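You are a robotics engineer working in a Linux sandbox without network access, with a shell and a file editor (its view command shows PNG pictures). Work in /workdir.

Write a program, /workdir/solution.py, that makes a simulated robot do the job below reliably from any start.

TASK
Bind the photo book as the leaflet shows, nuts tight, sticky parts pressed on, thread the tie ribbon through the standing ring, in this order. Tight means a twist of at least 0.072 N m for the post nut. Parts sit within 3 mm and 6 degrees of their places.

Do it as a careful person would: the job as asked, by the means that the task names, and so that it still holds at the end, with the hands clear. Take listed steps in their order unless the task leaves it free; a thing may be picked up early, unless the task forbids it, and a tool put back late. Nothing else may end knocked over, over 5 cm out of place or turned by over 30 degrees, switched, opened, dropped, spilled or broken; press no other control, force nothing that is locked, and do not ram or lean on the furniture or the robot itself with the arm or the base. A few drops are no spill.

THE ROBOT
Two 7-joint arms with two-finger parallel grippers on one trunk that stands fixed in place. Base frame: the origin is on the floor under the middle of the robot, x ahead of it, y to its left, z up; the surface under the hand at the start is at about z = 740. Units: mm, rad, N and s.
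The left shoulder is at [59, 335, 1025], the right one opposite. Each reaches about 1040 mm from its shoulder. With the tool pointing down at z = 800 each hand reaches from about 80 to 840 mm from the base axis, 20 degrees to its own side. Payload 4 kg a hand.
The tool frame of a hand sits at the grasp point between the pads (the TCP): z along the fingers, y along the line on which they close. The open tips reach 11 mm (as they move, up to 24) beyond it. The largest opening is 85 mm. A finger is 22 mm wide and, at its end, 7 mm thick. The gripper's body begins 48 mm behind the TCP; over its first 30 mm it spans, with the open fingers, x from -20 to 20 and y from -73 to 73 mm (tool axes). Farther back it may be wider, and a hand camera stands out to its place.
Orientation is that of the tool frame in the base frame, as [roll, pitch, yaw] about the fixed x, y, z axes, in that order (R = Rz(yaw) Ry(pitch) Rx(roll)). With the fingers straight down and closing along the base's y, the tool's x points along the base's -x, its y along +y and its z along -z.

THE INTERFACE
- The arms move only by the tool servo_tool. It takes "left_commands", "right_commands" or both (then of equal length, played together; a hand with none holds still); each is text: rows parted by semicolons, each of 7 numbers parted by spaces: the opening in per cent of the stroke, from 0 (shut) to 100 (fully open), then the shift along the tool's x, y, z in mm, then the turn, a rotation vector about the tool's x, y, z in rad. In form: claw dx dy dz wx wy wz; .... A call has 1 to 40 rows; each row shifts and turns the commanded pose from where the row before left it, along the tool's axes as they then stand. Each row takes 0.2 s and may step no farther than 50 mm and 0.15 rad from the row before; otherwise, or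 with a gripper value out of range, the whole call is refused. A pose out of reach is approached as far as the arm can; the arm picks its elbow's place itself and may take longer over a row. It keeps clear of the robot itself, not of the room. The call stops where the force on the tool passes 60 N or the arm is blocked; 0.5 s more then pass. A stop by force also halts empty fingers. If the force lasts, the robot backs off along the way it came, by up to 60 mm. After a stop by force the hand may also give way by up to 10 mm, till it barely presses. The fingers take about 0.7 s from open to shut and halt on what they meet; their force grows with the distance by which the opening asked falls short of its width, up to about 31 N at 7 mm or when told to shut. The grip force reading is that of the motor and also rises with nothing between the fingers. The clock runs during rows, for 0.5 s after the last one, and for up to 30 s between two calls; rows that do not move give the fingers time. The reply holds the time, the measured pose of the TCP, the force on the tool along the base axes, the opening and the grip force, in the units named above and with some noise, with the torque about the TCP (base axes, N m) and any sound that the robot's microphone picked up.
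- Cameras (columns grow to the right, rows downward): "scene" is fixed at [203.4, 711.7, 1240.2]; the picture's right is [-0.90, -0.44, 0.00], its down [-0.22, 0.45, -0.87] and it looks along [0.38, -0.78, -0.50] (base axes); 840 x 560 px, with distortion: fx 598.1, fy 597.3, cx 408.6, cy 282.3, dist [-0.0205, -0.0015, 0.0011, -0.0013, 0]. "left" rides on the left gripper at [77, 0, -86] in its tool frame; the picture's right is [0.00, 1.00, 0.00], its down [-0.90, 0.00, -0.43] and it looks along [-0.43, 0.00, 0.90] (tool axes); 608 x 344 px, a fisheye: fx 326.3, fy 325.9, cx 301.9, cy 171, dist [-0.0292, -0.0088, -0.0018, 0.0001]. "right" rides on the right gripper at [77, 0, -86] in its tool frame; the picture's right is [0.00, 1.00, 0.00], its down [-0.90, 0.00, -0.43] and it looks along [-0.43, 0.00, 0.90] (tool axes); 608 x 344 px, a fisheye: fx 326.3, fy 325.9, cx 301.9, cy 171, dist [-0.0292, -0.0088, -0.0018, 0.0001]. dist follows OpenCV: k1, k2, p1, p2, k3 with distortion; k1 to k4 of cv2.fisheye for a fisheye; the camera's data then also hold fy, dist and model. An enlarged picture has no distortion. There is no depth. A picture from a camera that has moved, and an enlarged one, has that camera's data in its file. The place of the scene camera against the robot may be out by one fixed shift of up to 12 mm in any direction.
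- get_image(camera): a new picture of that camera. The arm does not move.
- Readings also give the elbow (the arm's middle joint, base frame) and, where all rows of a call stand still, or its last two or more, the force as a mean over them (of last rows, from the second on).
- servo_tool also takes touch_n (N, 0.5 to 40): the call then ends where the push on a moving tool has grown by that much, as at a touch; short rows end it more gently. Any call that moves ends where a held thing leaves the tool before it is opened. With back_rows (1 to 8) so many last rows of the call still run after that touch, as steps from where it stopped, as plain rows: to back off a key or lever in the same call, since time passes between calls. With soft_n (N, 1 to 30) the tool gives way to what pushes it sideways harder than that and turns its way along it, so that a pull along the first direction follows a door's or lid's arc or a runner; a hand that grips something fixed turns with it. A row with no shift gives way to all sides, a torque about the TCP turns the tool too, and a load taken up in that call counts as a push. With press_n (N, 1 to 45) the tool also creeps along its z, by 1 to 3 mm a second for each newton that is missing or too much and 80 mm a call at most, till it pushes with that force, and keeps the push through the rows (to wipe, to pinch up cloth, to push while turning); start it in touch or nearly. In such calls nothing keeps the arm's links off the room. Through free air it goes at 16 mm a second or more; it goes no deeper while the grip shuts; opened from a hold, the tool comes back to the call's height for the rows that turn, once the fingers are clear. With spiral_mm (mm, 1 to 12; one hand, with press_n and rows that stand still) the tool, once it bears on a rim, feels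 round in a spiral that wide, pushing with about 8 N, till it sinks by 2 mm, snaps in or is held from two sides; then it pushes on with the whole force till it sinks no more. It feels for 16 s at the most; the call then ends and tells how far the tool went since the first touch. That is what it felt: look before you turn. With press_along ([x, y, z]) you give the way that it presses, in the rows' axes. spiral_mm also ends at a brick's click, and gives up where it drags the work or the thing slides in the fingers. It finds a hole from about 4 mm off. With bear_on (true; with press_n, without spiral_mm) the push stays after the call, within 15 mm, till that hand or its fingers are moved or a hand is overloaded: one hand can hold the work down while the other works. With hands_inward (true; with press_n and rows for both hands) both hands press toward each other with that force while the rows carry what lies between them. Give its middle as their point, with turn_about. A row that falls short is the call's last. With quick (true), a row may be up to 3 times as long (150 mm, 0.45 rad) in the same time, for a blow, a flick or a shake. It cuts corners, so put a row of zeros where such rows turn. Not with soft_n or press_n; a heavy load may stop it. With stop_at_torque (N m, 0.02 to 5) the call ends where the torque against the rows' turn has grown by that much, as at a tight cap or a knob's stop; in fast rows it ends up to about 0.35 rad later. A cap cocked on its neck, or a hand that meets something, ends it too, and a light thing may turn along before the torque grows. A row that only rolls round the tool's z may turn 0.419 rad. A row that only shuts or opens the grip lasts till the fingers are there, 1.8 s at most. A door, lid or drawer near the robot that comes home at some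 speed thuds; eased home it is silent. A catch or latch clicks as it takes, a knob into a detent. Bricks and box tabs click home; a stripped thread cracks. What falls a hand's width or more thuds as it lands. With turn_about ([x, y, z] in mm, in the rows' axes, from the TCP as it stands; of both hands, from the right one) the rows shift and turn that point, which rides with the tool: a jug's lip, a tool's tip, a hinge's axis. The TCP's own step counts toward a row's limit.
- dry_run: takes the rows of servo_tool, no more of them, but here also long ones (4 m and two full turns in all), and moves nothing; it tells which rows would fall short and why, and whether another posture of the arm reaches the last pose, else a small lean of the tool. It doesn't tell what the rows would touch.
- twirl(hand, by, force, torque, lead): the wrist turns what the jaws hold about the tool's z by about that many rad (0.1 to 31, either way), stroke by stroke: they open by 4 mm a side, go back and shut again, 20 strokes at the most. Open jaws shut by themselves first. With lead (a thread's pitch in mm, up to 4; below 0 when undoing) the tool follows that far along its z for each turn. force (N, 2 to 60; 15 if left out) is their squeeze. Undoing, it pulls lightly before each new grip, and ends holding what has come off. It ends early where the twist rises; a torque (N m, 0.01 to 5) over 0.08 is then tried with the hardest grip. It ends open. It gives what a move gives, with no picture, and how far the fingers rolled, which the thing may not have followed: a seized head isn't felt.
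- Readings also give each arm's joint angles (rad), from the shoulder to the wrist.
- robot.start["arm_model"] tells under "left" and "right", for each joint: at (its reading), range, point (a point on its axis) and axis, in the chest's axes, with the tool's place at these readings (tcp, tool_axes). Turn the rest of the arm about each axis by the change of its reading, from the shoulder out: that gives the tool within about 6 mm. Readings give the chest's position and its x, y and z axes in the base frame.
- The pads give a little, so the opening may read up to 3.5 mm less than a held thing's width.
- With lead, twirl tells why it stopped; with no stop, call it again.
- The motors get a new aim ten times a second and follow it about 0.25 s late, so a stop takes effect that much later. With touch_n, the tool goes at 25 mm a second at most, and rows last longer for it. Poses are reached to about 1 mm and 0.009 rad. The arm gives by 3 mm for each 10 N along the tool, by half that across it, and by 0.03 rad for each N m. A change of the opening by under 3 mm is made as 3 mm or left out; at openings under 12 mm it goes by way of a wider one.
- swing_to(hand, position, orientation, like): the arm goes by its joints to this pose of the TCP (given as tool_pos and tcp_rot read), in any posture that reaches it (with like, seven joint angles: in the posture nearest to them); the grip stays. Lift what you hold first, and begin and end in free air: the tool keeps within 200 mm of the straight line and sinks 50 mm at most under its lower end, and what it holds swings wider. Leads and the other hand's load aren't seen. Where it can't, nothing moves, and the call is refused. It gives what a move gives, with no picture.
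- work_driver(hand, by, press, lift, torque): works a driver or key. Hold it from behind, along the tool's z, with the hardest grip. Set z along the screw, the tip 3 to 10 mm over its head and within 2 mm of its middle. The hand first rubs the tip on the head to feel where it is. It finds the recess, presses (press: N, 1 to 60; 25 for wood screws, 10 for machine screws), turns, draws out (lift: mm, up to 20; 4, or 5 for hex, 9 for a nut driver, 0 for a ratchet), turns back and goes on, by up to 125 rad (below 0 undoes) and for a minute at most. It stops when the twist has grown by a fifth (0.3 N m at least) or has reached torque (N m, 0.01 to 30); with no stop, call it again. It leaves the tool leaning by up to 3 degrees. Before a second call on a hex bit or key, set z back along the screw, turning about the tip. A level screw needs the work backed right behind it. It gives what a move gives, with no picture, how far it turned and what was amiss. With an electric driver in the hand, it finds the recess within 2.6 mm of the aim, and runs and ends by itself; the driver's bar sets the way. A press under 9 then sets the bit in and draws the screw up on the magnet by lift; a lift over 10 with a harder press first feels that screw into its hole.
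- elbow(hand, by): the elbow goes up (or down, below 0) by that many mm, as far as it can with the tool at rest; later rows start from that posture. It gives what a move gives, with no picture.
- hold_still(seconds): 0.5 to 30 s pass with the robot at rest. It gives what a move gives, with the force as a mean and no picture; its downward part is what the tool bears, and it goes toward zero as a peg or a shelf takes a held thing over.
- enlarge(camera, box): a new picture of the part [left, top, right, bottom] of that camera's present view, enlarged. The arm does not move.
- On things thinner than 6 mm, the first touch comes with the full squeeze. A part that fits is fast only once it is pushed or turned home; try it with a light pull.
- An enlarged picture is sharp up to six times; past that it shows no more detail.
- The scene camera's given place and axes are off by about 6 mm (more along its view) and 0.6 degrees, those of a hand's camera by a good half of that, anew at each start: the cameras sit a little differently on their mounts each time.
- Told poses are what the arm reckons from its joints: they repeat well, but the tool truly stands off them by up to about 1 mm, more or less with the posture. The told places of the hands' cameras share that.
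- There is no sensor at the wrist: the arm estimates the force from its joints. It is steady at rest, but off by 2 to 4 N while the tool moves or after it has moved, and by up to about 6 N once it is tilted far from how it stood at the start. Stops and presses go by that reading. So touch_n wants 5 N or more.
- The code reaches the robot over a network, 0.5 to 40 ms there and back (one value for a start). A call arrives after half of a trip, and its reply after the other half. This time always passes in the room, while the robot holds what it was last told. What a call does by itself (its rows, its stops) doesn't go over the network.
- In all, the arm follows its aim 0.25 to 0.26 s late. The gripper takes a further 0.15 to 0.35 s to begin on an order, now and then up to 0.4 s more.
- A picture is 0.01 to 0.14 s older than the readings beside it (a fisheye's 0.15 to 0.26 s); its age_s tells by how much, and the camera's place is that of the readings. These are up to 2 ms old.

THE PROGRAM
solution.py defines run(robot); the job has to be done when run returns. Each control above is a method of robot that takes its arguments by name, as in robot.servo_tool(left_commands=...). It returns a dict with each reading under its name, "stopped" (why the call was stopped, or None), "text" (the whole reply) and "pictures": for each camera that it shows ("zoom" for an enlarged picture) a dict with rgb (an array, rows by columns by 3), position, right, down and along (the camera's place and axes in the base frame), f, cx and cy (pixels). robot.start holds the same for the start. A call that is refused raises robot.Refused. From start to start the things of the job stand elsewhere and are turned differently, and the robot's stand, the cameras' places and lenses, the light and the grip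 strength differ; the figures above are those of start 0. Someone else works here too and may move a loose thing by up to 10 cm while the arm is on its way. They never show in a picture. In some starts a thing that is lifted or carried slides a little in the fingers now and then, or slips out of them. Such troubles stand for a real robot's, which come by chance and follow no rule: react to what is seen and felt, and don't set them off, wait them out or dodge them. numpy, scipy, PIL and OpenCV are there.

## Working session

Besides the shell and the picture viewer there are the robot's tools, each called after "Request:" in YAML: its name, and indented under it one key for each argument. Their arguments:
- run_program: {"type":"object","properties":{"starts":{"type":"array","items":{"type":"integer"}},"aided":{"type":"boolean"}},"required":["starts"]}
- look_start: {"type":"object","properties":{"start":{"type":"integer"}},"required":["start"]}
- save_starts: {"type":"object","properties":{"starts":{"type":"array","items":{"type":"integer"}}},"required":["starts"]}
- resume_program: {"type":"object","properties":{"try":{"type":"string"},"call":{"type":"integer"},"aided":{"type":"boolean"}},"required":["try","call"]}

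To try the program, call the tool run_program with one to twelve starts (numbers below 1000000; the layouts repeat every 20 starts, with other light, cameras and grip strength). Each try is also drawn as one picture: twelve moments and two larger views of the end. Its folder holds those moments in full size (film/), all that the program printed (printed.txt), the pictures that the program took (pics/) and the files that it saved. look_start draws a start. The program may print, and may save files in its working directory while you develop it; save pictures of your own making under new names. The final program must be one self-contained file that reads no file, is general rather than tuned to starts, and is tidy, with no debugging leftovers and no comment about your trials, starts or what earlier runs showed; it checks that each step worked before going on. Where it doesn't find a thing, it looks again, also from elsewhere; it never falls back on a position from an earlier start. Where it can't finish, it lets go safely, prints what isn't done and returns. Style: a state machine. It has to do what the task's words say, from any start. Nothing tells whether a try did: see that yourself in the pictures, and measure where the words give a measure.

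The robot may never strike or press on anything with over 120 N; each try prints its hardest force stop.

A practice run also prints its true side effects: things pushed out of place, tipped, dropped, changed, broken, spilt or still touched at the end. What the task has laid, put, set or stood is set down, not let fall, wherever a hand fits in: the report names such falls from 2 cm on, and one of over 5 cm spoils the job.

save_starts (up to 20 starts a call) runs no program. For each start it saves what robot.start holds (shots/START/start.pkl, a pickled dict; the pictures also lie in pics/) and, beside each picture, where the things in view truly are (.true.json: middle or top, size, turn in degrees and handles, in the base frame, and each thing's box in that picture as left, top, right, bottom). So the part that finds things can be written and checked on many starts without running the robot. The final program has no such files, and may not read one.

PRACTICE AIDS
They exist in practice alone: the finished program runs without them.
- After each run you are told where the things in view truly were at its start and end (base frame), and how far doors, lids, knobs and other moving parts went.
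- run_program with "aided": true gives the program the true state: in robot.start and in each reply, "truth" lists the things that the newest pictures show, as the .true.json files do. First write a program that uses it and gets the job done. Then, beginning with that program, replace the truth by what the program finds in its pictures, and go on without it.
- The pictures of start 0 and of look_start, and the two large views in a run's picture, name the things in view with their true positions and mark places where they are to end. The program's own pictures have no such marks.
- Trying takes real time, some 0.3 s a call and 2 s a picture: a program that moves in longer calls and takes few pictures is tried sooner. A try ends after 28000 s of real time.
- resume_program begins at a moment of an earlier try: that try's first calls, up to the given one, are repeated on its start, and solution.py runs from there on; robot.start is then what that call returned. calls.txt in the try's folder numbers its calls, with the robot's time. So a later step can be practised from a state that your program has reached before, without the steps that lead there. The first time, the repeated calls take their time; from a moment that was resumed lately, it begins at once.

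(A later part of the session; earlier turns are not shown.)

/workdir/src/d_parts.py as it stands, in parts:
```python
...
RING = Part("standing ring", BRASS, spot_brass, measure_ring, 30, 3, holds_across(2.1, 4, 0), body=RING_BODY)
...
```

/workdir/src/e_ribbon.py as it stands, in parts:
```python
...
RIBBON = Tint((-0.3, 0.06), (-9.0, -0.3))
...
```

```bash
cd /workdir
for s in 20 22 25; do echo "## $s"; awk '/ HEART call/{f=1} f' runs/053_start$s/out.txt | grep -E "^==|jaws|push |STOP|off |While" | cut -c1-130 | head -34; done; echo "## 29"; awk '/ HEART call/{f=1} f' runs/053_start29/out.txt | grep -E "^==|jaws|push |While" | cut -c1-130 | head -40; ls -la --time-style=full-iso runs/053_start20 runs/053_start22 | cut -c30-
```

```text
## 20
== 28 HEART call 871 t 1832.5 pic 130 laid 11 fail 0 19:16:13
    off [-0.2 -0.9 -0.4] rpy [-0.  -0.1  0.1]
    jaws right t 1857.1 19:16:32 [ 349.9 -297.7  777.8] F [-0.3, -0.3, 0.5] w 25.6 g 17.9
    jaws right t 1871.5 19:16:44 [533.1 -32.  846.9] F [0.5, -0.1, 1.1] w 31.5 g 0.0
    off [-0.7 -1.  -0.5] rpy [-0.  -0.   0.7]
    STOP play/go/lower/push touch [533.9, -30.8, 848.8] [0.2, 0.1, 0.4]
    push right t 1899.8 19:17:17 [534.  -30.7 848.8] F [0.3, 0.3, 0.4] w 0.0 g 16.2
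    off [-0.8 -1.1 -0.7] rpy [-0.  -0.   0.8]
== 29 WHITE_TAG call 923 t 1905.1 pic 135 laid 11 fail 0 19:17:22
    jaws right t 1922.7 19:17:35 [ 348.8 -242.4  774.5] F [0.5, -0.5, 1.1] w 39.9 g 18.1
    jaws right t 1936.2 19:17:49 [ 535.1 -110.   842.4] F [-1.3, -0.4, -1.1] w 46.4 g 0.1
    off [-0.6 -0.2  0.3] rpy [ 0.1 -0.7  0.2]
    STOP play/go/lower/push touch [533.5, -74.2, 846.5] [-0.9, 1.1, 1.2]
    push right t 1963.5 19:18:21 [533.  -74.3 846.3] F [-0.6, 0.3, 1.3] w 0.0 g 16.2
    off [-0.8 -0.4  0.5] rpy [ 0.1 -0.5 -0.2]
== 30 RING call 971 t 1968.8 pic 140 laid 11 fail 0 19:18:26
    jaws right t 1981.0 19:18:34 [431.6 -84.4 780.8] F [-0.4, 0.5, -0.2] w 2.1 g 20.4
    STOP play/go/lower/push touch [534.6, -77.0, 851.1] [-1.1, 1.1, -0.2]
    push right t 2009.1 19:19:27 [534.7 -77.  851.2] F [-1.1, 1.6, 0.3] w 2.1 g 21.3
    jaws right t 2010.9 19:21:34 [534.7 -77.  851.2] F [-1.0, 1.3, -0.7] w 16.0 g 0.2
    off [-0.2  0.6  0. ] rpy [0.  0.  0.3]
== 31 RIBBON call 1016 t 2045.9 pic 144 laid 11 fail 0 20:07:44
    STOP play/go/lower/pinch_up touch [661.8, -58.6, 764.2] [-0.4, -0.3, 0.9]
    jaws left t 2107.7 21:31:30 [507.9 -75.9 849.8] F [2.0, 1.1, 1.3] w 0.0 g 23.3
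    jaws right t 2109.8 21:34:33 [552.1 -75.4 856.5] F [-1.4, 0.1, -0.3] w 18.1 g 0.0
    jaws left t 2132.0 22:06:11 [412.3 -78.9 781. ] F [0.0, 0.3, -0.2] w 16.0 g 0.1
## 22
== 25 HEART call 787 t 1651.2 pic 112 laid 11 fail 0 19:13:19
    off [-1.1 -0.6 -0.5] rpy [-0.1 -0.5 -0.2]
    jaws right t 1677.7 19:13:37 [ 515.4 -275.8  778.5] F [0.7, -0.2, 1.3] w 25.5 g 18.6
    jaws right t 1692.2 19:13:51 [684.5 -32.9 845.9] F [0.4, -1.3, -0.2] w 31.5 g 0.1
    off [ 0.2 -1.1 -0.6] rpy [-0.  -0.  -0.4]
    STOP play/go/lower/push touch [686.4, -33.3, 847.4] [-1.0, 0.1, 2.3]
    push right t 1723.3 19:14:32 [686.1 -33.2 847.2] F [0.3, 0.7, 2.8] w 0.0 g 15.2
    off [ 0.2 -1.2 -0.9] rpy [-0.  -0.  -0.4]
== 26 WHITE_TAG call 842 t 1728.8 pic 117 laid 11 fail 0 19:14:36
    jaws right t 1784.3 19:15:17 [ 516.1 -221.7  774.1] F [0.8, -1.1, 1.1] w 39.9 g 19.1
    jaws right t 1797.8 19:17:26 [ 683.1 -112.1  840.7] F [1.0, -2.2, 1.5] w 46.4 g 0.0
    off [ 0.4 -0.6  0.8] rpy [-0.  -0.7 -0. ]
    STOP play/go/lower/push touch [683.9, -76.8, 845.2] [0.9, -0.5, 0.6]
    push right t 1830.3 19:36:58 [684.5 -76.3 845.3] F [0.1, -0.4, -0.5] w 0.0 g 15.2
    off [ 0.3 -0.1  0.8] rpy [-0.  -0.7  0.2]
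== 27 RING call 908 t 1835.7 pic 125 laid 11 fail 0 19:37:03
    jaws right t 1848.9 19:37:13 [582.1 -85.3 780.2] F [0.1, -0.8, 0.2] w 1.9 g 19.5
    STOP play/go/lower/push touch [684.8, -78.5, 850.0] [0.4, -1.5, 1.6]
    push right t 1879.8 19:42:45 [684.5 -78.1 850.2] F [2.0, -0.9, 0.3] w 1.9 g 19.8
    jaws right t 1881.6 19:44:09 [684.5 -78.  850.3] F [1.5, -1.4, -1.1] w 16.0 g 0.1
    off [-0.   0.4  0. ] rpy [ 0.   0.  -0.4]
== 28 RIBBON call 953 t 1915.3 pic 129 laid 11 fail 0 19:48:30
    STOP play/go/lower/pinch_up touch [805.5, -60.8, 764.8] [0.8, -0.7, 2.4]
    jaws left t 1980.6 20:02:24 [658.7 -76.3 849.8] F [1.6, -1.1, 2.0] w 0.0 g 20.5
    jaws right t 1982.5 20:03:05 [699.2 -77.2 861.9] F [0.5, -0.8, 1.6] w 17.9 g 0.2
    jaws left t 2004.0 20:06:27 [563.2 -75.7 781.6] F [0.5, -0.6, 1.0] w 16.0 g 0.1
## 25
== 27 HEART call 852 t 1811.0 pic 125 laid 11 fail 0 19:15:47
    off [-0.3 -0.8  0.8] rpy [-0.1 -0.5 -0.5]
    jaws right t 1832.2 19:16:03 [ 468.7 -342.2  778.5] F [2.1, -0.1, 0.3] w 25.6 g 18.2
    jaws right t 1846.3 19:16:15 [633.1 -85.  846.3] F [0.8, 1.6, 0.3] w 31.6 g 0.1
    off [-0.7 -1.4 -0.5] rpy [ 0.  -0.   0.8]
    STOP play/go/lower/push touch [633.5, -84.6, 848.0] [-0.6, -0.3, 2.3]
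    push right t 1874.7 19:16:51 [633.7 -84.5 848. ] F [0.2, 0.5, 1.7] w 0.0 g 31.2
    off [-1.  -0.9 -0.8] rpy [0. 0. 1.]
== 28 WHITE_TAG call 903 t 1880.5 pic 130 laid 11 fail 0 19:16:55
    jaws right t 1895.3 19:17:06 [ 467.8 -288.4  774.7] F [0.7, 0.6, 1.7] w 40.0 g 20.1
    jaws right t 1908.8 19:17:20 [ 633.3 -164.6  842.2] F [0.6, -0.9, 1.2] w 46.4 g 0.1
    off [0.4 0.5 0.3] rpy [-0.  -0.7 -0.1]
    STOP play/go/lower/push touch [634.1, -128.3, 846.0] [0.9, 0.8, 2.1]
    push right t 1936.9 19:17:53 [ 633.1 -128.7  845.7] F [2.2, 0.0, 1.0] w 0.0 g 31.0
    off [0.6 0.6 0.6] rpy [-0.  -0.7 -0. ]
== 29 RING call 951 t 1942.7 pic 135 laid 11 fail 0 19:17:58
    jaws right t 1955.6 19:18:08 [ 532.1 -138.4  781. ] F [0.4, -0.9, 0.6] w 1.9 g 35.6
    STOP play/go/lower/push touch [634.1, -129.7, 851.0] [-0.3, 1.1, 2.8]
    push right t 1985.0 19:19:03 [ 634.1 -129.7  851. ] F [3.8, 0.3, 2.5] w 1.9 g 35.8
    jaws right t 1986.8 19:19:05 [ 633.4 -129.7  850.5] F [0.7, 0.4, 1.2] w 16.1 g 0.0
    off [1. 1. 0.] rpy [0.  0.  0.1]
== 30 RIBBON call 995 t 2020.3 pic 139 laid 11 fail 0 19:19:26
    STOP play/go/lower/pinch_up touch [759.4, -111.1, 763.9] [0.4, -1.4, 1.7]
    jaws left t 2080.8 19:20:51 [ 607.6 -129.8  849.7] F [-2.4, -2.5, 0.1] w 0.0 g 33.1
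    jaws right t 2082.6 19:20:55 [ 652.8 -130.1  863.6] F [1.9, 1.0, 1.4] w 18.0 g 0.0
    jaws left t 2104.2 19:21:09 [ 512.4 -130.6  781.7] F [-1.2, -0.2, 0.9] w 16.1 g 0.0
While threading the ribbon: the ribbon does not run well through the standing ring.
    jaws right t 2124.8 19:21:22 [591.6 -95.5 936.2] F [0.6, 0.4, 0.8] w 85.2 g 0.1
== 31 RIBBON call 1063 t 2126.6 pic 149 laid 11 fail 1 19:21:23
    STOP play/go/lower/pinch_up touch [699.3, -127.0, 775.6] [1.6, 0.0, 1.8]
    jaws right t 2213.3 19:23:58 [ 744.7 -135.5  768.1] F [1.6, -0.3, 0.2] w 16.1 g 0.2
While threading the ribbon: the ribbon's end has not come through the standing ring.
    jaws right t 2224.1 19:24:05 [ 744.2 -135.6  813.1] F [1.5, 0.3, -0.2] w 24.0 g 0.0
== 32 RIBBON call 1131 t 2225.8 pic 161 laid 11 fail 2 19:24:06
## 29
== 25 HEART call 761 t 1622.5 pic 112 laid 11 fail 0 19:13:52
    jaws right t 1647.0 19:14:10 [ 401.2 -284.2  778.7] F [1.7, 0.4, -0.3] w 25.5 g 18.8
    jaws right t 1661.3 19:14:23 [585.6 -31.7 846.2] F [0.3, 0.5, 0.6] w 31.7 g 0.1
    STOP play/go/lower/push touch [587.8, -30.4, 848.4] [-1.2, 0.6, 0.1]
    push right t 1688.6 19:14:59 [587.8 -30.5 848.4] F [-2.1, 0.6, 0.1] w 0.0 g 14.1
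== 26 WHITE_TAG call 812 t 1694.1 pic 117 laid 11 fail 0 19:15:03
    jaws right t 1708.9 19:15:16 [ 399.6 -229.8  775.4] F [0.0, -0.3, -0.4] w 40.0 g 18.4
    jaws right t 1722.5 19:15:30 [ 585.8 -110.7  843.2] F [0.1, 0.2, -2.1] w 46.3 g 0.1
    STOP play/go/lower/push touch [586.7, -75.0, 846.3] [-0.9, -0.4, 0.9]
    push right t 1752.1 19:16:05 [586.6 -74.7 846.3] F [-0.9, -0.6, 0.0] w 0.0 g 14.3
== 27 RING call 860 t 1758.0 pic 122 laid 11 fail 0 19:16:10
    jaws right t 1771.0 19:16:20 [481.9 -85.9 781.3] F [-0.9, -0.6, -2.2] w 2.1 g 18.6
    STOP play/go/lower/push touch [587.2, -76.2, 850.8] [-1.3, -0.7, -0.2]
    push right t 1801.0 19:19:23 [586.8 -76.4 850.2] F [-1.0, 0.3, -2.1] w 2.1 g 18.5
    jaws right t 1802.9 19:19:58 [586.7 -76.5 850.5] F [-1.0, 0.8, -2.3] w 16.1 g 0.1
== 28 RIBBON call 904 t 1836.5 pic 126 laid 11 fail 0 19:22:21
    jaws right t 1890.2 19:28:21 [696.3 -85.2 767.9] F [-0.4, -0.3, -0.8] w 16.1 g 0.1
    jaws right t 1939.3 19:33:53 [696.9  -5.4 768.5] F [-0.2, 0.8, -0.3] w 16.1 g 0.0
    jaws left t 1997.4 19:42:44 [560.9 -76.5 850.2] F [3.3, -0.7, 1.3] w 0.0 g 19.2
    jaws right t 1999.3 19:43:10 [607.8 -76.5 859.8] F [2.0, 1.8, -1.3] w 18.5 g 0.1
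    jaws left t 2021.0 19:44:58 [466.2 -75.7 781.4] F [1.0, -1.2, 2.5] w 16.1 g 0.1
While threading the ribbon: the ribbon does not run well through the standing ring.
    jaws right t 2040.9 19:47:47 [545.8 -42.4 937.3] F [-0.8, 0.6, -0.6] w 85.3 g 0.2
== 29 RIBBON call 1032 t 2042.6 pic 144 laid 11 fail 1 19:47:58
    jaws right t 2094.5 19:53:50 [741.5 -65.3 769. ] F [0.5, 0.2, 0.1] w 16.1 g 0.0
    jaws right t 2126.0 19:58:03 [671.  -25.8 768.2] F [-0.7, 1.4, 1.0] w 16.1 g 0.0
    jaws right t 2156.0 20:02:12 [728.3 -65.4 768.4] F [-1.6, -1.0, -0.7] w 16.1 g 0.1
    jaws right t 2209.6 20:09:33 [695.9  -5.7 767.8] F [-0.5, 0.4, 0.6] w 16.1 g 0.0
    jaws right t 2258.4 20:17:06 [695.7  -5.5 767.6] F [0.3, 0.2, 0.4] w 16.4 g 0.1
    jaws right t 2288.0 20:21:49 [728.6 -26.  768.2] F [0.1, 0.7, 0.4] w 16.1 g 0.0
    jaws right t 2318.6 20:26:28 [663.  -65.8 767.3] F [0.5, 2.3, -0.1] w 16.1 g 0.1
While threading the ribbon: no end of the ribbon can be got hold of.
    jaws right t 2331.3 20:28:10 [662.8 -66.1 812.1] F [1.2, 0.2, -3.0] w 23.9 g 0.1
== 30 RIBBON call 1205 t 2333.1 pic 159 laid 11 fail 2 20:28:25
    jaws right t 2395.4 20:36:14 [663.5 -65.4 768. ] F [-0.4, 0.5, -0.3] w 16.1 g 0.1
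    jaws right t 2426.4 20:41:45 [744.5 -66.  769.6] F [0.2, -0.2, -1.7] w 16.1 g 0.0
    jaws right t 2456.7 20:47:03 [741.8 -26.6 769.2] F [0.1, 1.0, -0.2] w 16.9 g 0.1
    jaws right t 2488.4 20:52:30 [685.  -65.9 767.5] F [1.0, 0.2, -0.2] w 16.1 g 0.0
    jaws right t 2536.8 21:02:00 [696.2 -86.1 767.9] F [0.8, -0.1, 0.1] w 16.9 g 0.0
    jaws right t 2566.9 21:07:42 [735.1 -26.2 769.6] F [-0.3, 0.3, -1.2] w 16.1 g 0.1


  4096 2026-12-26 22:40:54.687815590 +0000 .
  4096 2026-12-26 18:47:03.860445699 +0000 ..
 24600 1970-01-01 00:00:00.000000000 +0000 calls.txt
  4096 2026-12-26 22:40:54.495815599 +0000 film
543451 1970-01-01 00:00:00.000000000 +0000 film.png
851484 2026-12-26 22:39:49.207818531 +0000 log.pkl
 27813 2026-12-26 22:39:49.213532793 +0000 out.txt
 12288 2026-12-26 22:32:50.115051012 +0000 pics
     0 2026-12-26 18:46:34.423480025 +0000 printed.txt
102566 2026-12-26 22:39:49.213532793 +0000 snaps.pkl
111563 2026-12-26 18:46:34.091631733 +0000 solution.py



  4096 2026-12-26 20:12:29.108215530 +0000 .
  4096 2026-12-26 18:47:03.860445699 +0000 ..
 23059 1970-01-01 00:00:00.000000000 +0000 calls.txt
  4096 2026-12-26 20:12:28.992215535 +0000 film
572431 1970-01-01 00:00:00.000000000 +0000 film.png
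886423 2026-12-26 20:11:17.492218746 +0000 log.pkl
 24650 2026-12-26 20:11:17.497290159 +0000 out.txt
 12288 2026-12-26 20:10:18.512452283 +0000 pics
     0 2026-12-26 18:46:02.898883216 +0000 printed.txt
 91410 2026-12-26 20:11:17.497290159 +0000 snaps.pkl
111563 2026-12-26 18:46:02.577461079 +0000 solution.py
```

```bash
cd /workdir; for s in 20 22 25 29; do echo "## $s"; grep -E "twirl" runs/053_start$s/out.txt | cut -c1-140; done; tail -5 runs/053_start20/calls.txt | cut -c1-200
```

```text
## 20
    twirl 7.505 [555.1, -1.3, 850.3] [-1.3, -0.5, -0.1] [0.09, 0.02, -0.09] 23.9
    twirl 7.505 [553.6, -0.7, 850.7] [-1.0, -0.5, -1.3] [0.06, -0.03, -0.22] 23.5
    twirl 7.505 [554.7, 0.4, 851.8] [-0.6, 0.1, -0.6] [0.0, 0.14, -0.16] 22.9
    twirl 7.505 [553.9, 0.3, 847.9] [-0.6, 0.2, -1.7] [-0.05, 0.22, -0.04] 22.5
    twirl 7.505 [554.2, 0.6, 847.5] [-0.7, 0.8, -0.3] [-0.05, -0.1, -0.13] 22.5
    twirl 0.489 [553.5, 0.7, 849.7] [-0.9, 1.1, -0.1] [0.0, -0.09, -0.24] 22.9
    twirl 7.505 [515.6, -0.6, 850.9] [-1.1, 0.5, -0.2] [-0.06, -0.02, -0.17] 23.9
    twirl 7.505 [515.9, -0.5, 851.3] [0.3, -0.2, -0.9] [0.2, 0.16, -0.12] 23.9
    twirl 7.505 [517.1, -0.2, 850.1] [-1.3, 0.7, 0.1] [-0.12, -0.01, -0.06] 23.9
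    twirl 7.505 [516.2, -0.7, 849.9] [0.3, 0.2, -0.1] [0.15, 0.26, -0.18] 23.9
    twirl 7.505 [516.5, -0.5, 847.8] [0.2, 0.8, -0.6] [-0.11, 0.25, -0.27] 23.9
    twirl 0.733 [515.2, -1.3, 847.9] [-1.0, 0.3, -1.0] [0.13, 0.17, -0.22] 23.9
## 22
    twirl 7.505 [703.7, 0.3, 851.4] [0.8, 0.8, 0.9] [-0.1, 0.14, 0.09] 23.9
    twirl 7.505 [703.2, -0.3, 851.6] [0.8, -0.1, 0.2] [0.07, 0.23, 0.12] 23.9
    twirl 7.505 [704.0, -0.2, 852.0] [0.7, -0.7, 0.1] [-0.02, 0.12, 0.14] 23.9
    twirl 7.505 [703.8, -0.5, 849.8] [0.4, -1.8, 1.0] [0.28, 0.13, 0.05] 23.6
    twirl 7.505 [702.5, 1.1, 849.5] [1.2, -1.0, 1.1] [0.06, 0.18, 0.06] 22.8
    twirl 0.663 [703.4, 0.2, 848.4] [1.0, -1.0, 0.4] [0.13, 0.22, 0.13] 22.8
    twirl 7.505 [666.1, -1.2, 850.5] [1.0, -0.3, 0.9] [-0.03, 0.25, 0.12] 23.9
    twirl 7.505 [666.8, -0.8, 852.2] [0.9, -0.4, 0.0] [0.0, 0.19, 0.02] 23.9
    twirl 7.505 [666.6, -1.1, 849.0] [1.1, 0.0, 1.4] [-0.03, 0.25, 0.05] 23.9
    twirl 7.505 [666.1, -1.3, 850.2] [0.7, -0.5, 1.9] [-0.13, 0.14, 0.1] 23.9
    twirl 7.505 [666.1, -1.2, 848.7] [1.0, -0.4, 0.8] [0.19, 0.23, 0.01] 23.9
    twirl 0.663 [666.5, -0.4, 848.1] [0.4, -0.9, 1.1] [0.01, 0.13, 0.08] 23.6
## 25
    twirl 7.505 [654.7, -51.5, 851.2] [0.7, -0.4, -1.6] [-0.01, 0.13, -0.07] 22.3
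    twirl 7.505 [653.2, -50.7, 850.1] [0.2, 0.8, -0.2] [-0.07, -0.1, 0.13] 22.3
    twirl 7.505 [653.3, -51.7, 848.8] [-0.6, 0.1, 0.5] [0.09, -0.21, -0.04] 22.3
    twirl 7.505 [653.8, -52.2, 848.0] [1.2, -0.6, -0.9] [0.0, 0.09, -0.04] 22.3
    twirl 7.505 [653.8, -51.4, 846.6] [1.8, -0.4, -1.3] [-0.04, 0.08, -0.1] 22.3
    twirl 0.489 [653.3, -52.0, 848.7] [0.6, 2.3, 0.3] [-0.26, 0.02, -0.05] 22.8
    twirl 7.505 [615.3, -51.4, 851.7] [0.3, 1.3, -0.2] [-0.15, -0.03, -0.08] 22.8
    twirl 7.505 [614.7, -51.9, 850.9] [0.0, -0.5, 0.2] [0.11, -0.16, -0.08] 22.8
    twirl 7.505 [614.9, -52.7, 850.1] [0.8, 0.7, -0.3] [-0.09, 0.07, -0.07] 22.8
    twirl 7.505 [615.7, -52.3, 847.7] [1.0, -0.1, 1.1] [0.01, 0.11, -0.04] 22.8
    twirl 7.505 [615.5, -52.9, 847.8] [1.3, 1.3, 0.3] [-0.08, 0.07, -0.11] 22.8
    twirl 0.209 [614.9, -53.0, 848.5] [1.5, -0.8, 1.1] [0.16, 0.15, -0.07] 22.8
## 29
    twirl 7.505 [604.0, 0.1, 850.7] [0.9, 0.3, 2.3] [-0.2, -0.14, 0.06] 23.7
    twirl 7.505 [604.0, -0.6, 851.0] [1.7, 1.2, 1.8] [-0.27, 0.01, -0.03] 22.9
    twirl 7.505 [604.8, -0.8, 849.4] [1.0, 1.2, 0.9] [-0.14, -0.11, -0.08] 22.9
    twirl 7.505 [604.1, -0.1, 849.5] [0.1, 1.1, 2.6] [-0.15, -0.23, -0.15] 22.4
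    twirl 7.505 [603.8, -0.3, 847.9] [0.7, 0.4, 1.8] [-0.04, -0.16, 0.02] 22.9
    twirl 0.314 [604.2, 0.3, 848.4] [2.4, 0.7, 1.5] [-0.09, 0.07, -0.03] 22.9
    twirl 7.505 [566.2, -1.1, 851.1] [1.3, -1.0, 1.8] [0.11, -0.05, -0.05] 23.9
    twirl 7.505 [565.9, 0.3, 851.0] [0.9, -0.3, 1.4] [0.09, -0.02, -0.08] 23.9
    twirl 7.505 [566.5, -0.5, 850.4] [2.0, -0.9, 0.0] [0.13, 0.06, -0.06] 23.9
    twirl 7.505 [567.2, 0.0, 848.5] [0.9, -0.5, 1.0] [0.05, -0.07, -0.08] 23.9
    twirl 7.505 [566.5, 0.4, 847.9] [0.1, -0.6, 1.1] [0.14, -0.2, -0.06] 23.9
    twirl 0.209 [566.4, -0.0, 848.3] [1.3, -0.8, 1.3] [0.06, -0.01, 0.03] 23.9
1077 2149.0 s servo_tool
1078 2150.0 s servo_tool
1079 2150.0 s enlarge
1080 2151.7 s servo_tool
1081 2154.7 s servo_tool
```

```bash
cd /workdir; for s in 28 37 54; do echo "## $s"; awk '/ HEART call/{f=1} f' runs/053_start$s/out.txt | head -16 | cut -c1-190; done; echo "## 52"; awk '/^== 5/{f=1} f' runs/053_start52/out.txt | head -5 | cut -c1-190; for s in 20 29 37 22; do echo "## $s";  awk '/ GREEN_TAG call/{f=1} /SHEET call/{f=0} f' runs/053_start$s/out.txt | grep -v "measure_jig" | cut -c1-170; done; python dev/vm.py 053_start28,053_start37 8 240 HEART >/dev/null; cp tmp/a.png tmp/b.png;  python dev/vm.py 053_start25,053_start29,053_start22,053_start20 10 195 RIBBON > /dev/null; python -c "
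from PIL import Image
a=Image.open('tmp/a.png'); print(a.size)"
```

```text
## 28
== 25 HEART call 786 t 1671.9 pic 112 laid 11 fail 0 19:14:40
    fit [112] measure_laid/in_place 0.74 [684.8  53.7 819. ] rpy [ -0.1  -0.6 -89.2] | moved [ 0.3 -0.3 -0.2] rpy [-0.1 -0.6  0.8]
    off [ 0.3 -0.3 -0.2] rpy [-0.1 -0.6  0.8]
    fit [113] inspect/find 0.96 [ 522.2 -192.3  754.1] rpy [  0.  -0. -89.] | moved [-0.   0.4  2.1] rpy [ 0.  -0.   0.4]
    fit [114] confirm/take 1.00 [ 522.2 -193.   754.1] rpy [  0.   -0.  -89.4] | moved [0.7 0.  0. ] rpy [ 0.  -0.  -0.4]
    jaws right t 1699.0 19:14:58 [ 520.  -194.4  779.2] F [-0.5, -0.7, 1.0] w 22.0 g 0.0
While sticking on the heart: the jaws have not closed on the heart.
    jaws right t 1700.8 19:14:59 [ 520.  -194.4  779.2] F [-0.5, -0.7, 1.1] w 29.9 g 0.0
== 26 HEART call 806 t 1702.6 pic 115 laid 11 fail 1 19:15:00
    fit [115] measure_laid/in_place 0.17 [690.3  61.6 821.8] rpy [ -0.1  -0.  -93.4] | moved [-0.9  1.5 -0.2] rpy [-0.1 -0.   0.1]
    fit [116] inspect/find 0.47 [ 529.9 -194.2  748.6] rpy [ -0.    0.  -85.5] | moved [ 0.4  0.1 -5.5] rpy [-0.   0.   2.2]
    fit [117, 118, 119] measure_flat/inspect 0.97 [ 529.4 -193.7  754.2] rpy [-34.3   0.1 -89.2] | moved [ 0.  -0.4  0.7] rpy [-6.8  0.   0.2]
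    hind [117, 118, 119] best 0 [0.] 1.2s
    fit [120] confirm/take 1.00 [ 529.6 -193.5  754.1] rpy [-34.3  -0.2 -89.6] | moved [-0.2  0.2  0. ] rpy [-0.   0.  -0.5]
    STOP play/wait/jaws/take stopped in row 1 (right hand): the held thing left the tool; the commanded pose is now the measured one [543.1, -194.9, 778.6] [-1.0, -1.1, 2.9]
    jaws right t 1763.7 19:15:42 [ 543.3 -194.8  778.6] F [-0.8, -1.0, 2.6] w 21.5 g 0.1
## 37
== 26 HEART call 825 t 1693.5 pic 121 laid 11 fail 0 19:14:26
    fit [121] measure_laid/in_place 0.72 [686.2   4.5 819.3] rpy [  0.   -1.4 -90.5] | moved [-0.7  0.2  0.1] rpy [ 0.  -1.4 -0.6]
    off [0.3 0.2 0.1] rpy [ 0.  -1.4 -0.6]
    fit [122] inspect/find 0.95 [ 503.2 -227.3  754.2] rpy [  0.   -0.  -93.4] | moved [0.2 0.4 2.2] rpy [ 0.  -0.   1.2]
    fit [123] confirm/take 1.00 [ 502.8 -227.4  754.2] rpy [  0.   -0.  -93.8] | moved [ 0.1 -0.4  0. ] rpy [ 0.  -0.  -0.5]
    jaws right t 1721.3 19:14:45 [ 501.9 -228.   779.3] F [-1.9, 0.6, -1.0] w 22.4 g 0.2
While sticking on the heart: the jaws have not closed on the heart.
    jaws right t 1723.0 19:14:46 [ 501.9 -228.   779.2] F [-1.9, 0.8, -1.0] w 30.4 g 0.1
== 27 HEART call 845 t 1724.7 pic 124 laid 11 fail 1 19:14:47
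    fit [124] measure_laid/in_place 0.22 [690.8  14.2 822.4] rpy [ -0.   -0.  -89.4] | moved [-0.7  0.5  0.1] rpy [-0.  -0.  -1.8]
    fit [125] inspect/find 0.39 [ 511.6 -227.5  743.6] rpy [ -0.    0.  -93.8] | moved [  0.1   0.7 -10.6] rpy [-0.  0. -1.]
    fit [126, 127, 128] measure_flat/inspect 0.99 [ 510.4 -227.7  752.8] rpy [-29.5  -0.1 -93.9] | moved [ 0.  -0.3  0.6] rpy [-2.1  2.8 -5.6]
    hind [126, 127, 128] best 0 [0.  0.8] 1.2s
    fit [129] confirm/take 0.96 [ 510.4 -227.8  752.8] rpy [-29.5  -0.3 -94.2] | moved [0.1 0.  0. ] rpy [-0.   0.  -0.4]
    jaws right t 1782.8 19:15:25 [ 523.  -229.5  776.3] F [-0.2, 0.0, 3.2] w 22.0 g 0.0
While sticking on the heart: the jaws have not closed on the heart.
## 54
== 25 HEART call 769 t 1653.2 pic 112 laid 11 fail 0 19:13:53
    fit [112] measure_laid/in_place 0.72 [484.2 -93.5 818.4] rpy [ -0.1  -0.2 -90.2] | moved [-0.3  0.4  1. ] rpy [-0.1 -0.2  0.2]
    off [-1.3 -0.6  1. ] rpy [-0.1 -0.2  0.2]
    fit [113] inspect/find 0.96 [ 314.9 -358.7  753.6] rpy [  0.    0.  -90.2] | moved [-0.2  0.3  1.6] rpy [ 0.   0.  -0.8]
While sticking on the heart: the heart lies out of reach.
    jaws right t 1667.5 19:14:04 [ 314.3 -390.9  843.4] F [-1.5, -1.0, 0.3] w 85.3 g 0.1
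== 26 HEART call 780 t 1669.3 pic 114 laid 11 fail 1 19:14:05
    fit [114] measure_laid/in_place 0.20 [489.7 -86.2 821.3] rpy [ -0.   -0.  -91.9] | moved [-0.4  1.4 -0.2] rpy [-0.  -0.   1.2]
    fit [116] inspect/find 0.97 [ 315.  -359.1  753.7] rpy [  0.    0.  -90.2] | moved [-0.1  0.3  1.7] rpy [ 0.   0.  -0.8]
    fit [117, 118, 119] measure_flat/inspect 0.95 [ 315.2 -358.6  754.5] rpy [  1.7   0.2 -90.3] | moved [-0.1 -0.1  0.6] rpy [1.7 0.2 0.8]
While sticking on the heart: the heart lies out of reach.
    jaws right t 1725.2 19:14:43 [ 323.2 -341.2  871.3] F [-0.9, 0.3, -1.3] w 85.3 g 0.0
== 27 HEART call 809 t 1726.9 pic 120 laid 11 fail 2 19:14:44
    fit [120] measure_laid/in_place 0.25 [489.2 -85.5 821.2] rpy [ -0.1   0.1 -94.4] | moved [ 1.   1.  -0.3] rpy [-0.1  0.1 -1.4]
    fit [122] inspect/find 0.94 [ 315.4 -359.   753.3] rpy [  0.    0.  -90.2] | moved [-0.   0.3  1.3] rpy [0.  0.  0.9]
    fit [123, 124, 125] measure_flat/inspect 1.00 [ 315.1 -358.7  754.6] rpy [  1.   -0.4 -90.5] | moved [-0.  -0.   0.5] rpy [ 1.  -0.4  0.6]
## 52
== 5 PARK_NUT call 200 t 388.7 pic 36 laid 0 fail 0 18:51:10
    body [37, 38, 39] measure_nut/inspect 1.00 [ 283.9 -417.2  743.7] rpy [  21.2   17.1 -120. ] tilt 27 0.5s
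    hind [37, 38, 39] best 0 [0.] 1.6s
While laying out the nuts: the nut lies out of reach.
    jaws right t 434.1 18:51:43 [ 294.4 -397.4  868.7] F [1.3, -0.8, 1.2] w 84.8 g 0.1
## 20
== 6 GREEN_TAG call 255 t 513.5 pic 44 laid 0 fail 0 18:52:57
    fit [46] inspect/find 1.00 [ 432.4 -390.7  754.2] rpy [  0.   -0.  -88.4] | moved [ 0.5 -0.2  2.2] rpy [ 0. -0.  1.]
    fit [47] confirm/take 1.00 [ 432.4 -391.   754.2] rpy [  0.   -0.  -88.4] | moved [ 0.3  0.  -0. ] rpy [ 0.  0. -0.]
    jaws right t 538.1 18:53:16 [ 433.7 -419.1  774.3] F [0.3, 0.0, 0.5] w 39.9 g 17.6
    fit [48] regauge/put_in_recess 0.95 [533.9 -88.3 804.7] rpy [ -0.1  -3.  -88.8] | moved [ 0.4 -0.1 -1.2] rpy [-0.1 -3.   0.1]
    fit [48] regauge/put_in_recess 0.95 [533.9 -88.3 804.7] rpy [ -0.1  -3.  -88.8] | moved [ 0.4 -0.1 -1.2] rpy [-0.1 -3.   0.1]
    jaws right t 554.2 18:53:36 [ 535.6 -117.4  808.6] F [0.8, 2.0, 0.1] w 46.4 g 0.0
    fit [49] measure_laid/in_place 1.00 [534.6 -87.9 789.1] rpy [  0.1  -0.5 -89.5] | moved [ 0.2 -0.2  0.5] rpy [ 0.1 -0.5 -0.1]
    off [-0.8 -0.2  0.5] rpy [ 0.1 -0.5 -0.1]
== 7 BACK_COVER call 290 t 560.0 pic 50 laid 0 fail 0 18:53:40
    fit [51] confirm/take 0.98 [421.5  -8.7 752.2] rpy [  0.1   0.2 -91.3] | moved [-0.6  0.9  0. ] rpy [ 0. -0. -0.]
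    jaws right t 583.6 18:53:56 [422.9  34.4 791. ] F [0.9, -0.9, 1.1] w 42.4 g 22.3
    fit [52] regauge/put_between_guides 0.91 [533.9 -42.7 810.4] rpy [  0.1  -0.4 -89.7] | moved [-0.1 -0.1 -0. ] rpy [-0.1 -0.3 -0.1]
    fit [52] regauge/put_between_guides 0.91 [533.9 -42.7 810.4] rpy [  0.1  -0.4 -89.7] | moved [-0.1 -0.1 -0. ] rpy [-0.1 -0.3 -0.1]
    jaws right t 597.1 18:54:09 [534.5   0.4 831. ] F [0.9, -0.2, 0.7] w 54.4 g 0.1
    fit [53] measure_laid/in_place 0.82 [533.5 -43.7 790.7] rpy [ -0.5  -0.6 -89.6] | moved [-0.   0.2  0.7] rpy [-0.5 -0.6 -0.2]
    off [ 1.  -0.8  0.7] rpy [-0.5 -0.6 -0.2]
== 8 PRESS_COVER call 318 t 613.7 pic 54 laid 0 fail 0 18:54:19
    STOP play/go/lower/push touch [534.6, -72.6, 818.0] [0.5, -0.4, 1.4]
    push right t 635.7 18:54:38 [534.8 -72.7 817.8] F [0.6, -0.1, 1.4] w 0.0 g 16.0
    fit [54] measure_laid/book 0.80 [533.5 -43.7 790.4] rpy [ -0.1  -0.2 -89.6] | moved [-0.1  0.2  0.4] rpy [-0.1 -0.2 -0.2]
    fit [55] measure_laid/book 0.80 [534.4 -44.2 790.6] rpy [ -0.3  -0.3 -90.4] | moved [-0.6  0.1  0.6] rpy [-0.3 -0.3  0.4]
## 29
== 6 GREEN_TAG call 252 t 501.3 pic 44 laid 0 fail 0 18:52:32
    fit [46] inspect/find 1.00 [ 488.5 -375.4  755.1] rpy [ -0.   -0.  -88.7] | moved [ 0.3 -0.2  3.1] rpy [-0.  -0.   0.6]
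    fit [47] confirm/take 1.00 [ 488.4 -375.1  755.1] rpy [  0.   -0.  -88.8] | moved [-0.3 -0.1 -0. ] rpy [ 0.  -0.  -0.1]
    jaws right t 525.8 18:52:51 [ 489.4 -403.4  775.2] F [-1.0, 0.7, -1.1] w 40.0 g 18.3
    fit [48] regauge/put_in_recess 0.85 [585.3 -90.7 803.4] rpy [  0.   -0.6 -89.8] | moved [-0.4  1.1  0.1] rpy [ 0.1 -0.4  0.5]
    fit [48] regauge/put_in_recess 0.85 [585.3 -90.7 803.4] rpy [  0.   -0.6 -89.8] | moved [0.1 1.1 0.1] rpy [ 0.1 -0.4  0.5]
    jaws right t 541.9 18:53:11 [ 583.7 -119.2  807.8] F [0.3, 0.9, 0.2] w 46.3 g 0.2
    fit [49] measure_laid/in_place 1.00 [584.9 -90.8 790. ] rpy [ -0.5  -1.8 -90.4] | moved [0.2 0.4 1.3] rpy [-0.5 -1.8  0.1]
    off [0.2 0.4 1.3] rpy [-0.5 -1.8  0.1]
== 7 BACK_COVER call 287 t 547.6 pic 50 laid 0 fail 0 18:53:15
    fit [51] confirm/take 0.96 [474.5 -10.8 752.6] rpy [ -0.2  -0.2 -90.3] | moved [ 0.4 -1.4  0. ] rpy [ 0.   0.  -0.1]
    jaws right t 572.0 18:53:32 [475.1  33.  791.1] F [0.3, 1.5, 1.2] w 42.4 g 23.7
    fit [52] regauge/put_between_guides 0.90 [585.6 -45.8 810.2] rpy [  0.1   0.1 -90.3] | moved [ 0.2  0.  -0.4] rpy [-0.1  0.2 -0.1]
    fit [52] regauge/put_between_guides 0.90 [585.6 -45.8 810.2] rpy [  0.1   0.1 -90.3] | moved [ 0.2  0.  -0.4] rpy [-0.1  0.2 -0.1]
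    jaws right t 585.5 18:53:44 [585.3  -1.2 830.8] F [1.1, 2.0, 0.3] w 54.3 g 0.1
    fit [53] measure_laid/in_place 0.84 [585.8 -44.7 790.8] rpy [ -0.1  -1.5 -90. ] | moved [-0.2 -0.3  0.8] rpy [-0.1 -1.5  0.4]
    off [-0.2  0.7  0.8] rpy [-0.1 -1.5  0.4]
== 8 PRESS_COVER call 315 t 602.0 pic 54 laid 0 fail 0 18:53:53
    STOP play/go/lower/push touch [585.5, -74.7, 817.2] [0.1, 0.2, 0.5]
    push right t 624.4 18:54:15 [585.1 -75.1 817.3] F [-0.2, 0.6, -0.4] w 0.0 g 19.4
    fit [54] measure_laid/book 0.94 [585.6 -44.7 791.6] rpy [ -0.3  -0.8 -90.2] | moved [-0.2  0.5  1.6] rpy [-0.3 -0.8  0.3]
    fit [55] measure_laid/book 0.94 [585.2 -44.6 790.6] rpy [  0.1  -0.7 -89.8] | moved [-0.3  0.1  0.6] rpy [ 0.1 -0.7 -0.8]
## 37
== 7 GREEN_TAG call 295 t 569.6 pic 52 laid 0 fail 0 18:54:07
    fit [54] inspect/find 1.00 [ 579.9 -326.6  754.7] rpy [ -0.   -0.  -93.4] | moved [0.4 0.3 2.7] rpy [-0.  -0.  -0.6]
    fit [55] confirm/take 1.00 [ 579.8 -326.5  754.7] rpy [ -0.   -0.  -93.4] | moved [-0.1 -0.2 -0. ] rpy [ 0.  0. -0.]
    jaws right t 593.4 18:54:26 [ 578.3 -354.5  774.2] F [-0.7, -0.4, 0.6] w 40.0 g 17.7
    fit [56] regauge/put_in_recess 0.96 [685.7 -41.2 804.6] rpy [  0.2  -0.4 -90. ] | moved [ 0.2  0.6 -0.2] rpy [ 0.2 -0.1  0.2]
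    fit [56] regauge/put_in_recess 0.96 [685.7 -41.2 804.6] rpy [  0.2  -0.4 -90. ] | moved [ 0.2  0.6 -0.2] rpy [ 0.2 -0.1  0.2]
    jaws right t 609.3 18:54:44 [685.1 -68.7 807.9] F [0.0, 0.8, 0.9] w 46.3 g 0.1
    fit [57] measure_laid/in_place 1.00 [685.5 -40.6 789.3] rpy [ -0.   -1.9 -90.1] | moved [-0.3  0.1  0.6] rpy [-0.  -1.9  0. ]
    off [-0.3  0.1  0.6] rpy [-0.  -1.9  0. ]
== 8 BACK_COVER call 330 t 615.1 pic 58 laid 0 fail 0 18:54:48
    fit [59] confirm/take 0.99 [576.   39.9 752.7] rpy [ -0.1  -0.1 -90.2] | moved [-0.3  0.1  0. ] rpy [ 0.  0. -0.]
    jaws right t 627.4 18:54:57 [576.6  78.4 789.6] F [-0.4, 1.1, 0.2] w 42.4 g 26.1
    fit [60] regauge/put_between_guides 0.48 [685.5   4.4 809. ] rpy [ -0.1  -2.1 -90.2] | moved [ 0.   0.2 -0.5] rpy [ 0.  -1.9  0. ]
    fit [60] regauge/put_between_guides 0.50 [685.5   9.9 808.8] rpy [ -0.1  -2.4 -90.2] | moved [ 0.   0.2 -0.7] rpy [ 0.  -2.3  0. ]
    jaws right t 640.9 18:55:09 [685.8  41.2 830.8] F [0.1, 1.6, 0.7] w 54.5 g 0.0
    fit [61] measure_laid/in_place 0.90 [685.9   4.2 791.7] rpy [  0.   -1.1 -90.4] | moved [-0.5 -0.5  1.7] rpy [ 0.  -1.1 -0.3]
    off [0.5 0.5 1.7] rpy [ 0.  -1.1 -0.3]
== 9 PRESS_COVER call 356 t 646.2 pic 62 laid 0 fail 0 18:55:12
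    STOP play/go/lower/push touch [685.8, -25.5, 817.8] [0.3, 0.4, 2.9]
    push right t 671.2 18:55:36 [685.5 -25.7 817.6] F [-0.9, -0.6, 2.0] w 0.0 g 26.3
    fit [62] measure_laid/book 0.85 [685.7   4.2 791.2] rpy [  0.   -0.7 -90.3] | moved [-0.5  0.4  1.2] rpy [ 0.  -0.7 -0.1]
    fit [63] measure_laid/book 0.93 [685.3   5.1 791.4] rpy [ -0.2  -1.1 -89.8] | moved [-0.4 -0.   1.4] rpy [-0.2 -1.1  0.3]
## 22
== 6 GREEN_TAG call 257 t 515.8 pic 44 laid 0 fail 0 18:52:35
    fit [46] inspect/find 1.00 [ 596.6 -372.2  754.4] rpy [  0.   -0.  -91.7] | moved [0.4 0.4 2.4] rpy [ 0.  -0.  -0.6]
    fit [47] confirm/take 1.00 [ 596.7 -371.7  754.4] rpy [  0.   -0.  -91.7] | moved [-0.4  0.1  0. ] rpy [ 0. -0.  0.]
    jaws right t 539.4 18:52:53 [ 595.6 -399.1  774.1] F [-1.1, -0.8, 2.5] w 39.9 g 19.7
    fit [48] regauge/put_in_recess 0.98 [684.3 -90.  805. ] rpy [  0.2  -0.3 -90.6] | moved [-0.7  0.2  0.3] rpy [ 0.2 -0.1  0.1]
    fit [48] regauge/put_in_recess 0.98 [684.3 -90.  805.1] rpy [  0.2  -0.3 -90.6] | moved [-0.2  0.2  0.3] rpy [ 0.2 -0.1  0.1]
    jaws right t 555.1 18:53:11 [ 684.  -118.6  808.4] F [0.1, -0.8, 2.2] w 46.4 g 0.0
    fit [49] measure_laid/in_place 1.00 [685.3 -91.3 788.7] rpy [  0.   -1.9 -90.4] | moved [-0.2 -0.2  0. ] rpy [ 0.  -1.9  0.2]
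    off [0.8 0.8 0. ] rpy [ 0.  -1.9  0.2]
== 7 BACK_COVER call 292 t 561.1 pic 50 laid 0 fail 0 18:53:15
    fit [51] confirm/take 0.97 [576.5  -9.  752.1] rpy [  0.   -0.2 -90.8] | moved [-0.2 -0.3  0. ] rpy [ 0.  0. -0.]
    jaws right t 573.5 18:53:25 [576.9  32.  789.9] F [1.0, -0.9, 1.1] w 42.6 g 19.4
    fit [52] regauge/put_between_guides 0.55 [685.  -44.2 809.5] rpy [  0.2  -0.4 -90.4] | moved [-1.   0.2 -0.3] rpy [ 0.1 -0.6  0.1]
    fit [52] regauge/put_between_guides 0.54 [685.  -44.1 809.5] rpy [  0.2  -0.4 -90.3] | moved [-0.6  0.2 -0.3] rpy [ 0.  -0.6  0.1]
    jaws right t 586.9 18:53:37 [685.3  -5.2 831.7] F [-0.2, -1.2, -0.8] w 54.3 g 0.2
    fit [53] measure_laid/in_place 0.96 [685.8 -45.3 790. ] rpy [  0.1  -0.  -90.5] | moved [ 0.1 -0.2  0. ] rpy [ 0.1 -0.   0. ]
    off [0.1 0.8 0. ] rpy [ 0.1 -0.   0. ]
== 8 PRESS_COVER call 318 t 592.3 pic 54 laid 0 fail 0 18:53:41
    STOP play/go/lower/push touch [684.6, -75.6, 815.5] [-0.4, -0.4, 1.4]
    push right t 617.7 18:54:08 [684.8 -75.4 815.5] F [-0.4, -0.3, 1.7] w 0.0 g 14.9
    fit [54] measure_laid/book 0.95 [686.1 -45.1 790.1] rpy [  0.1  -0.2 -90.5] | moved [-0.1  0.2  0.1] rpy [ 0.1 -0.2  0. ]
    fit [55] measure_laid/book 0.94 [685.2 -44.5 791. ] rpy [  0.2   0.  -90.8] | moved [0.3 0.3 1. ] rpy [ 0.2  0.  -0.3]
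(1950, 3510)
```

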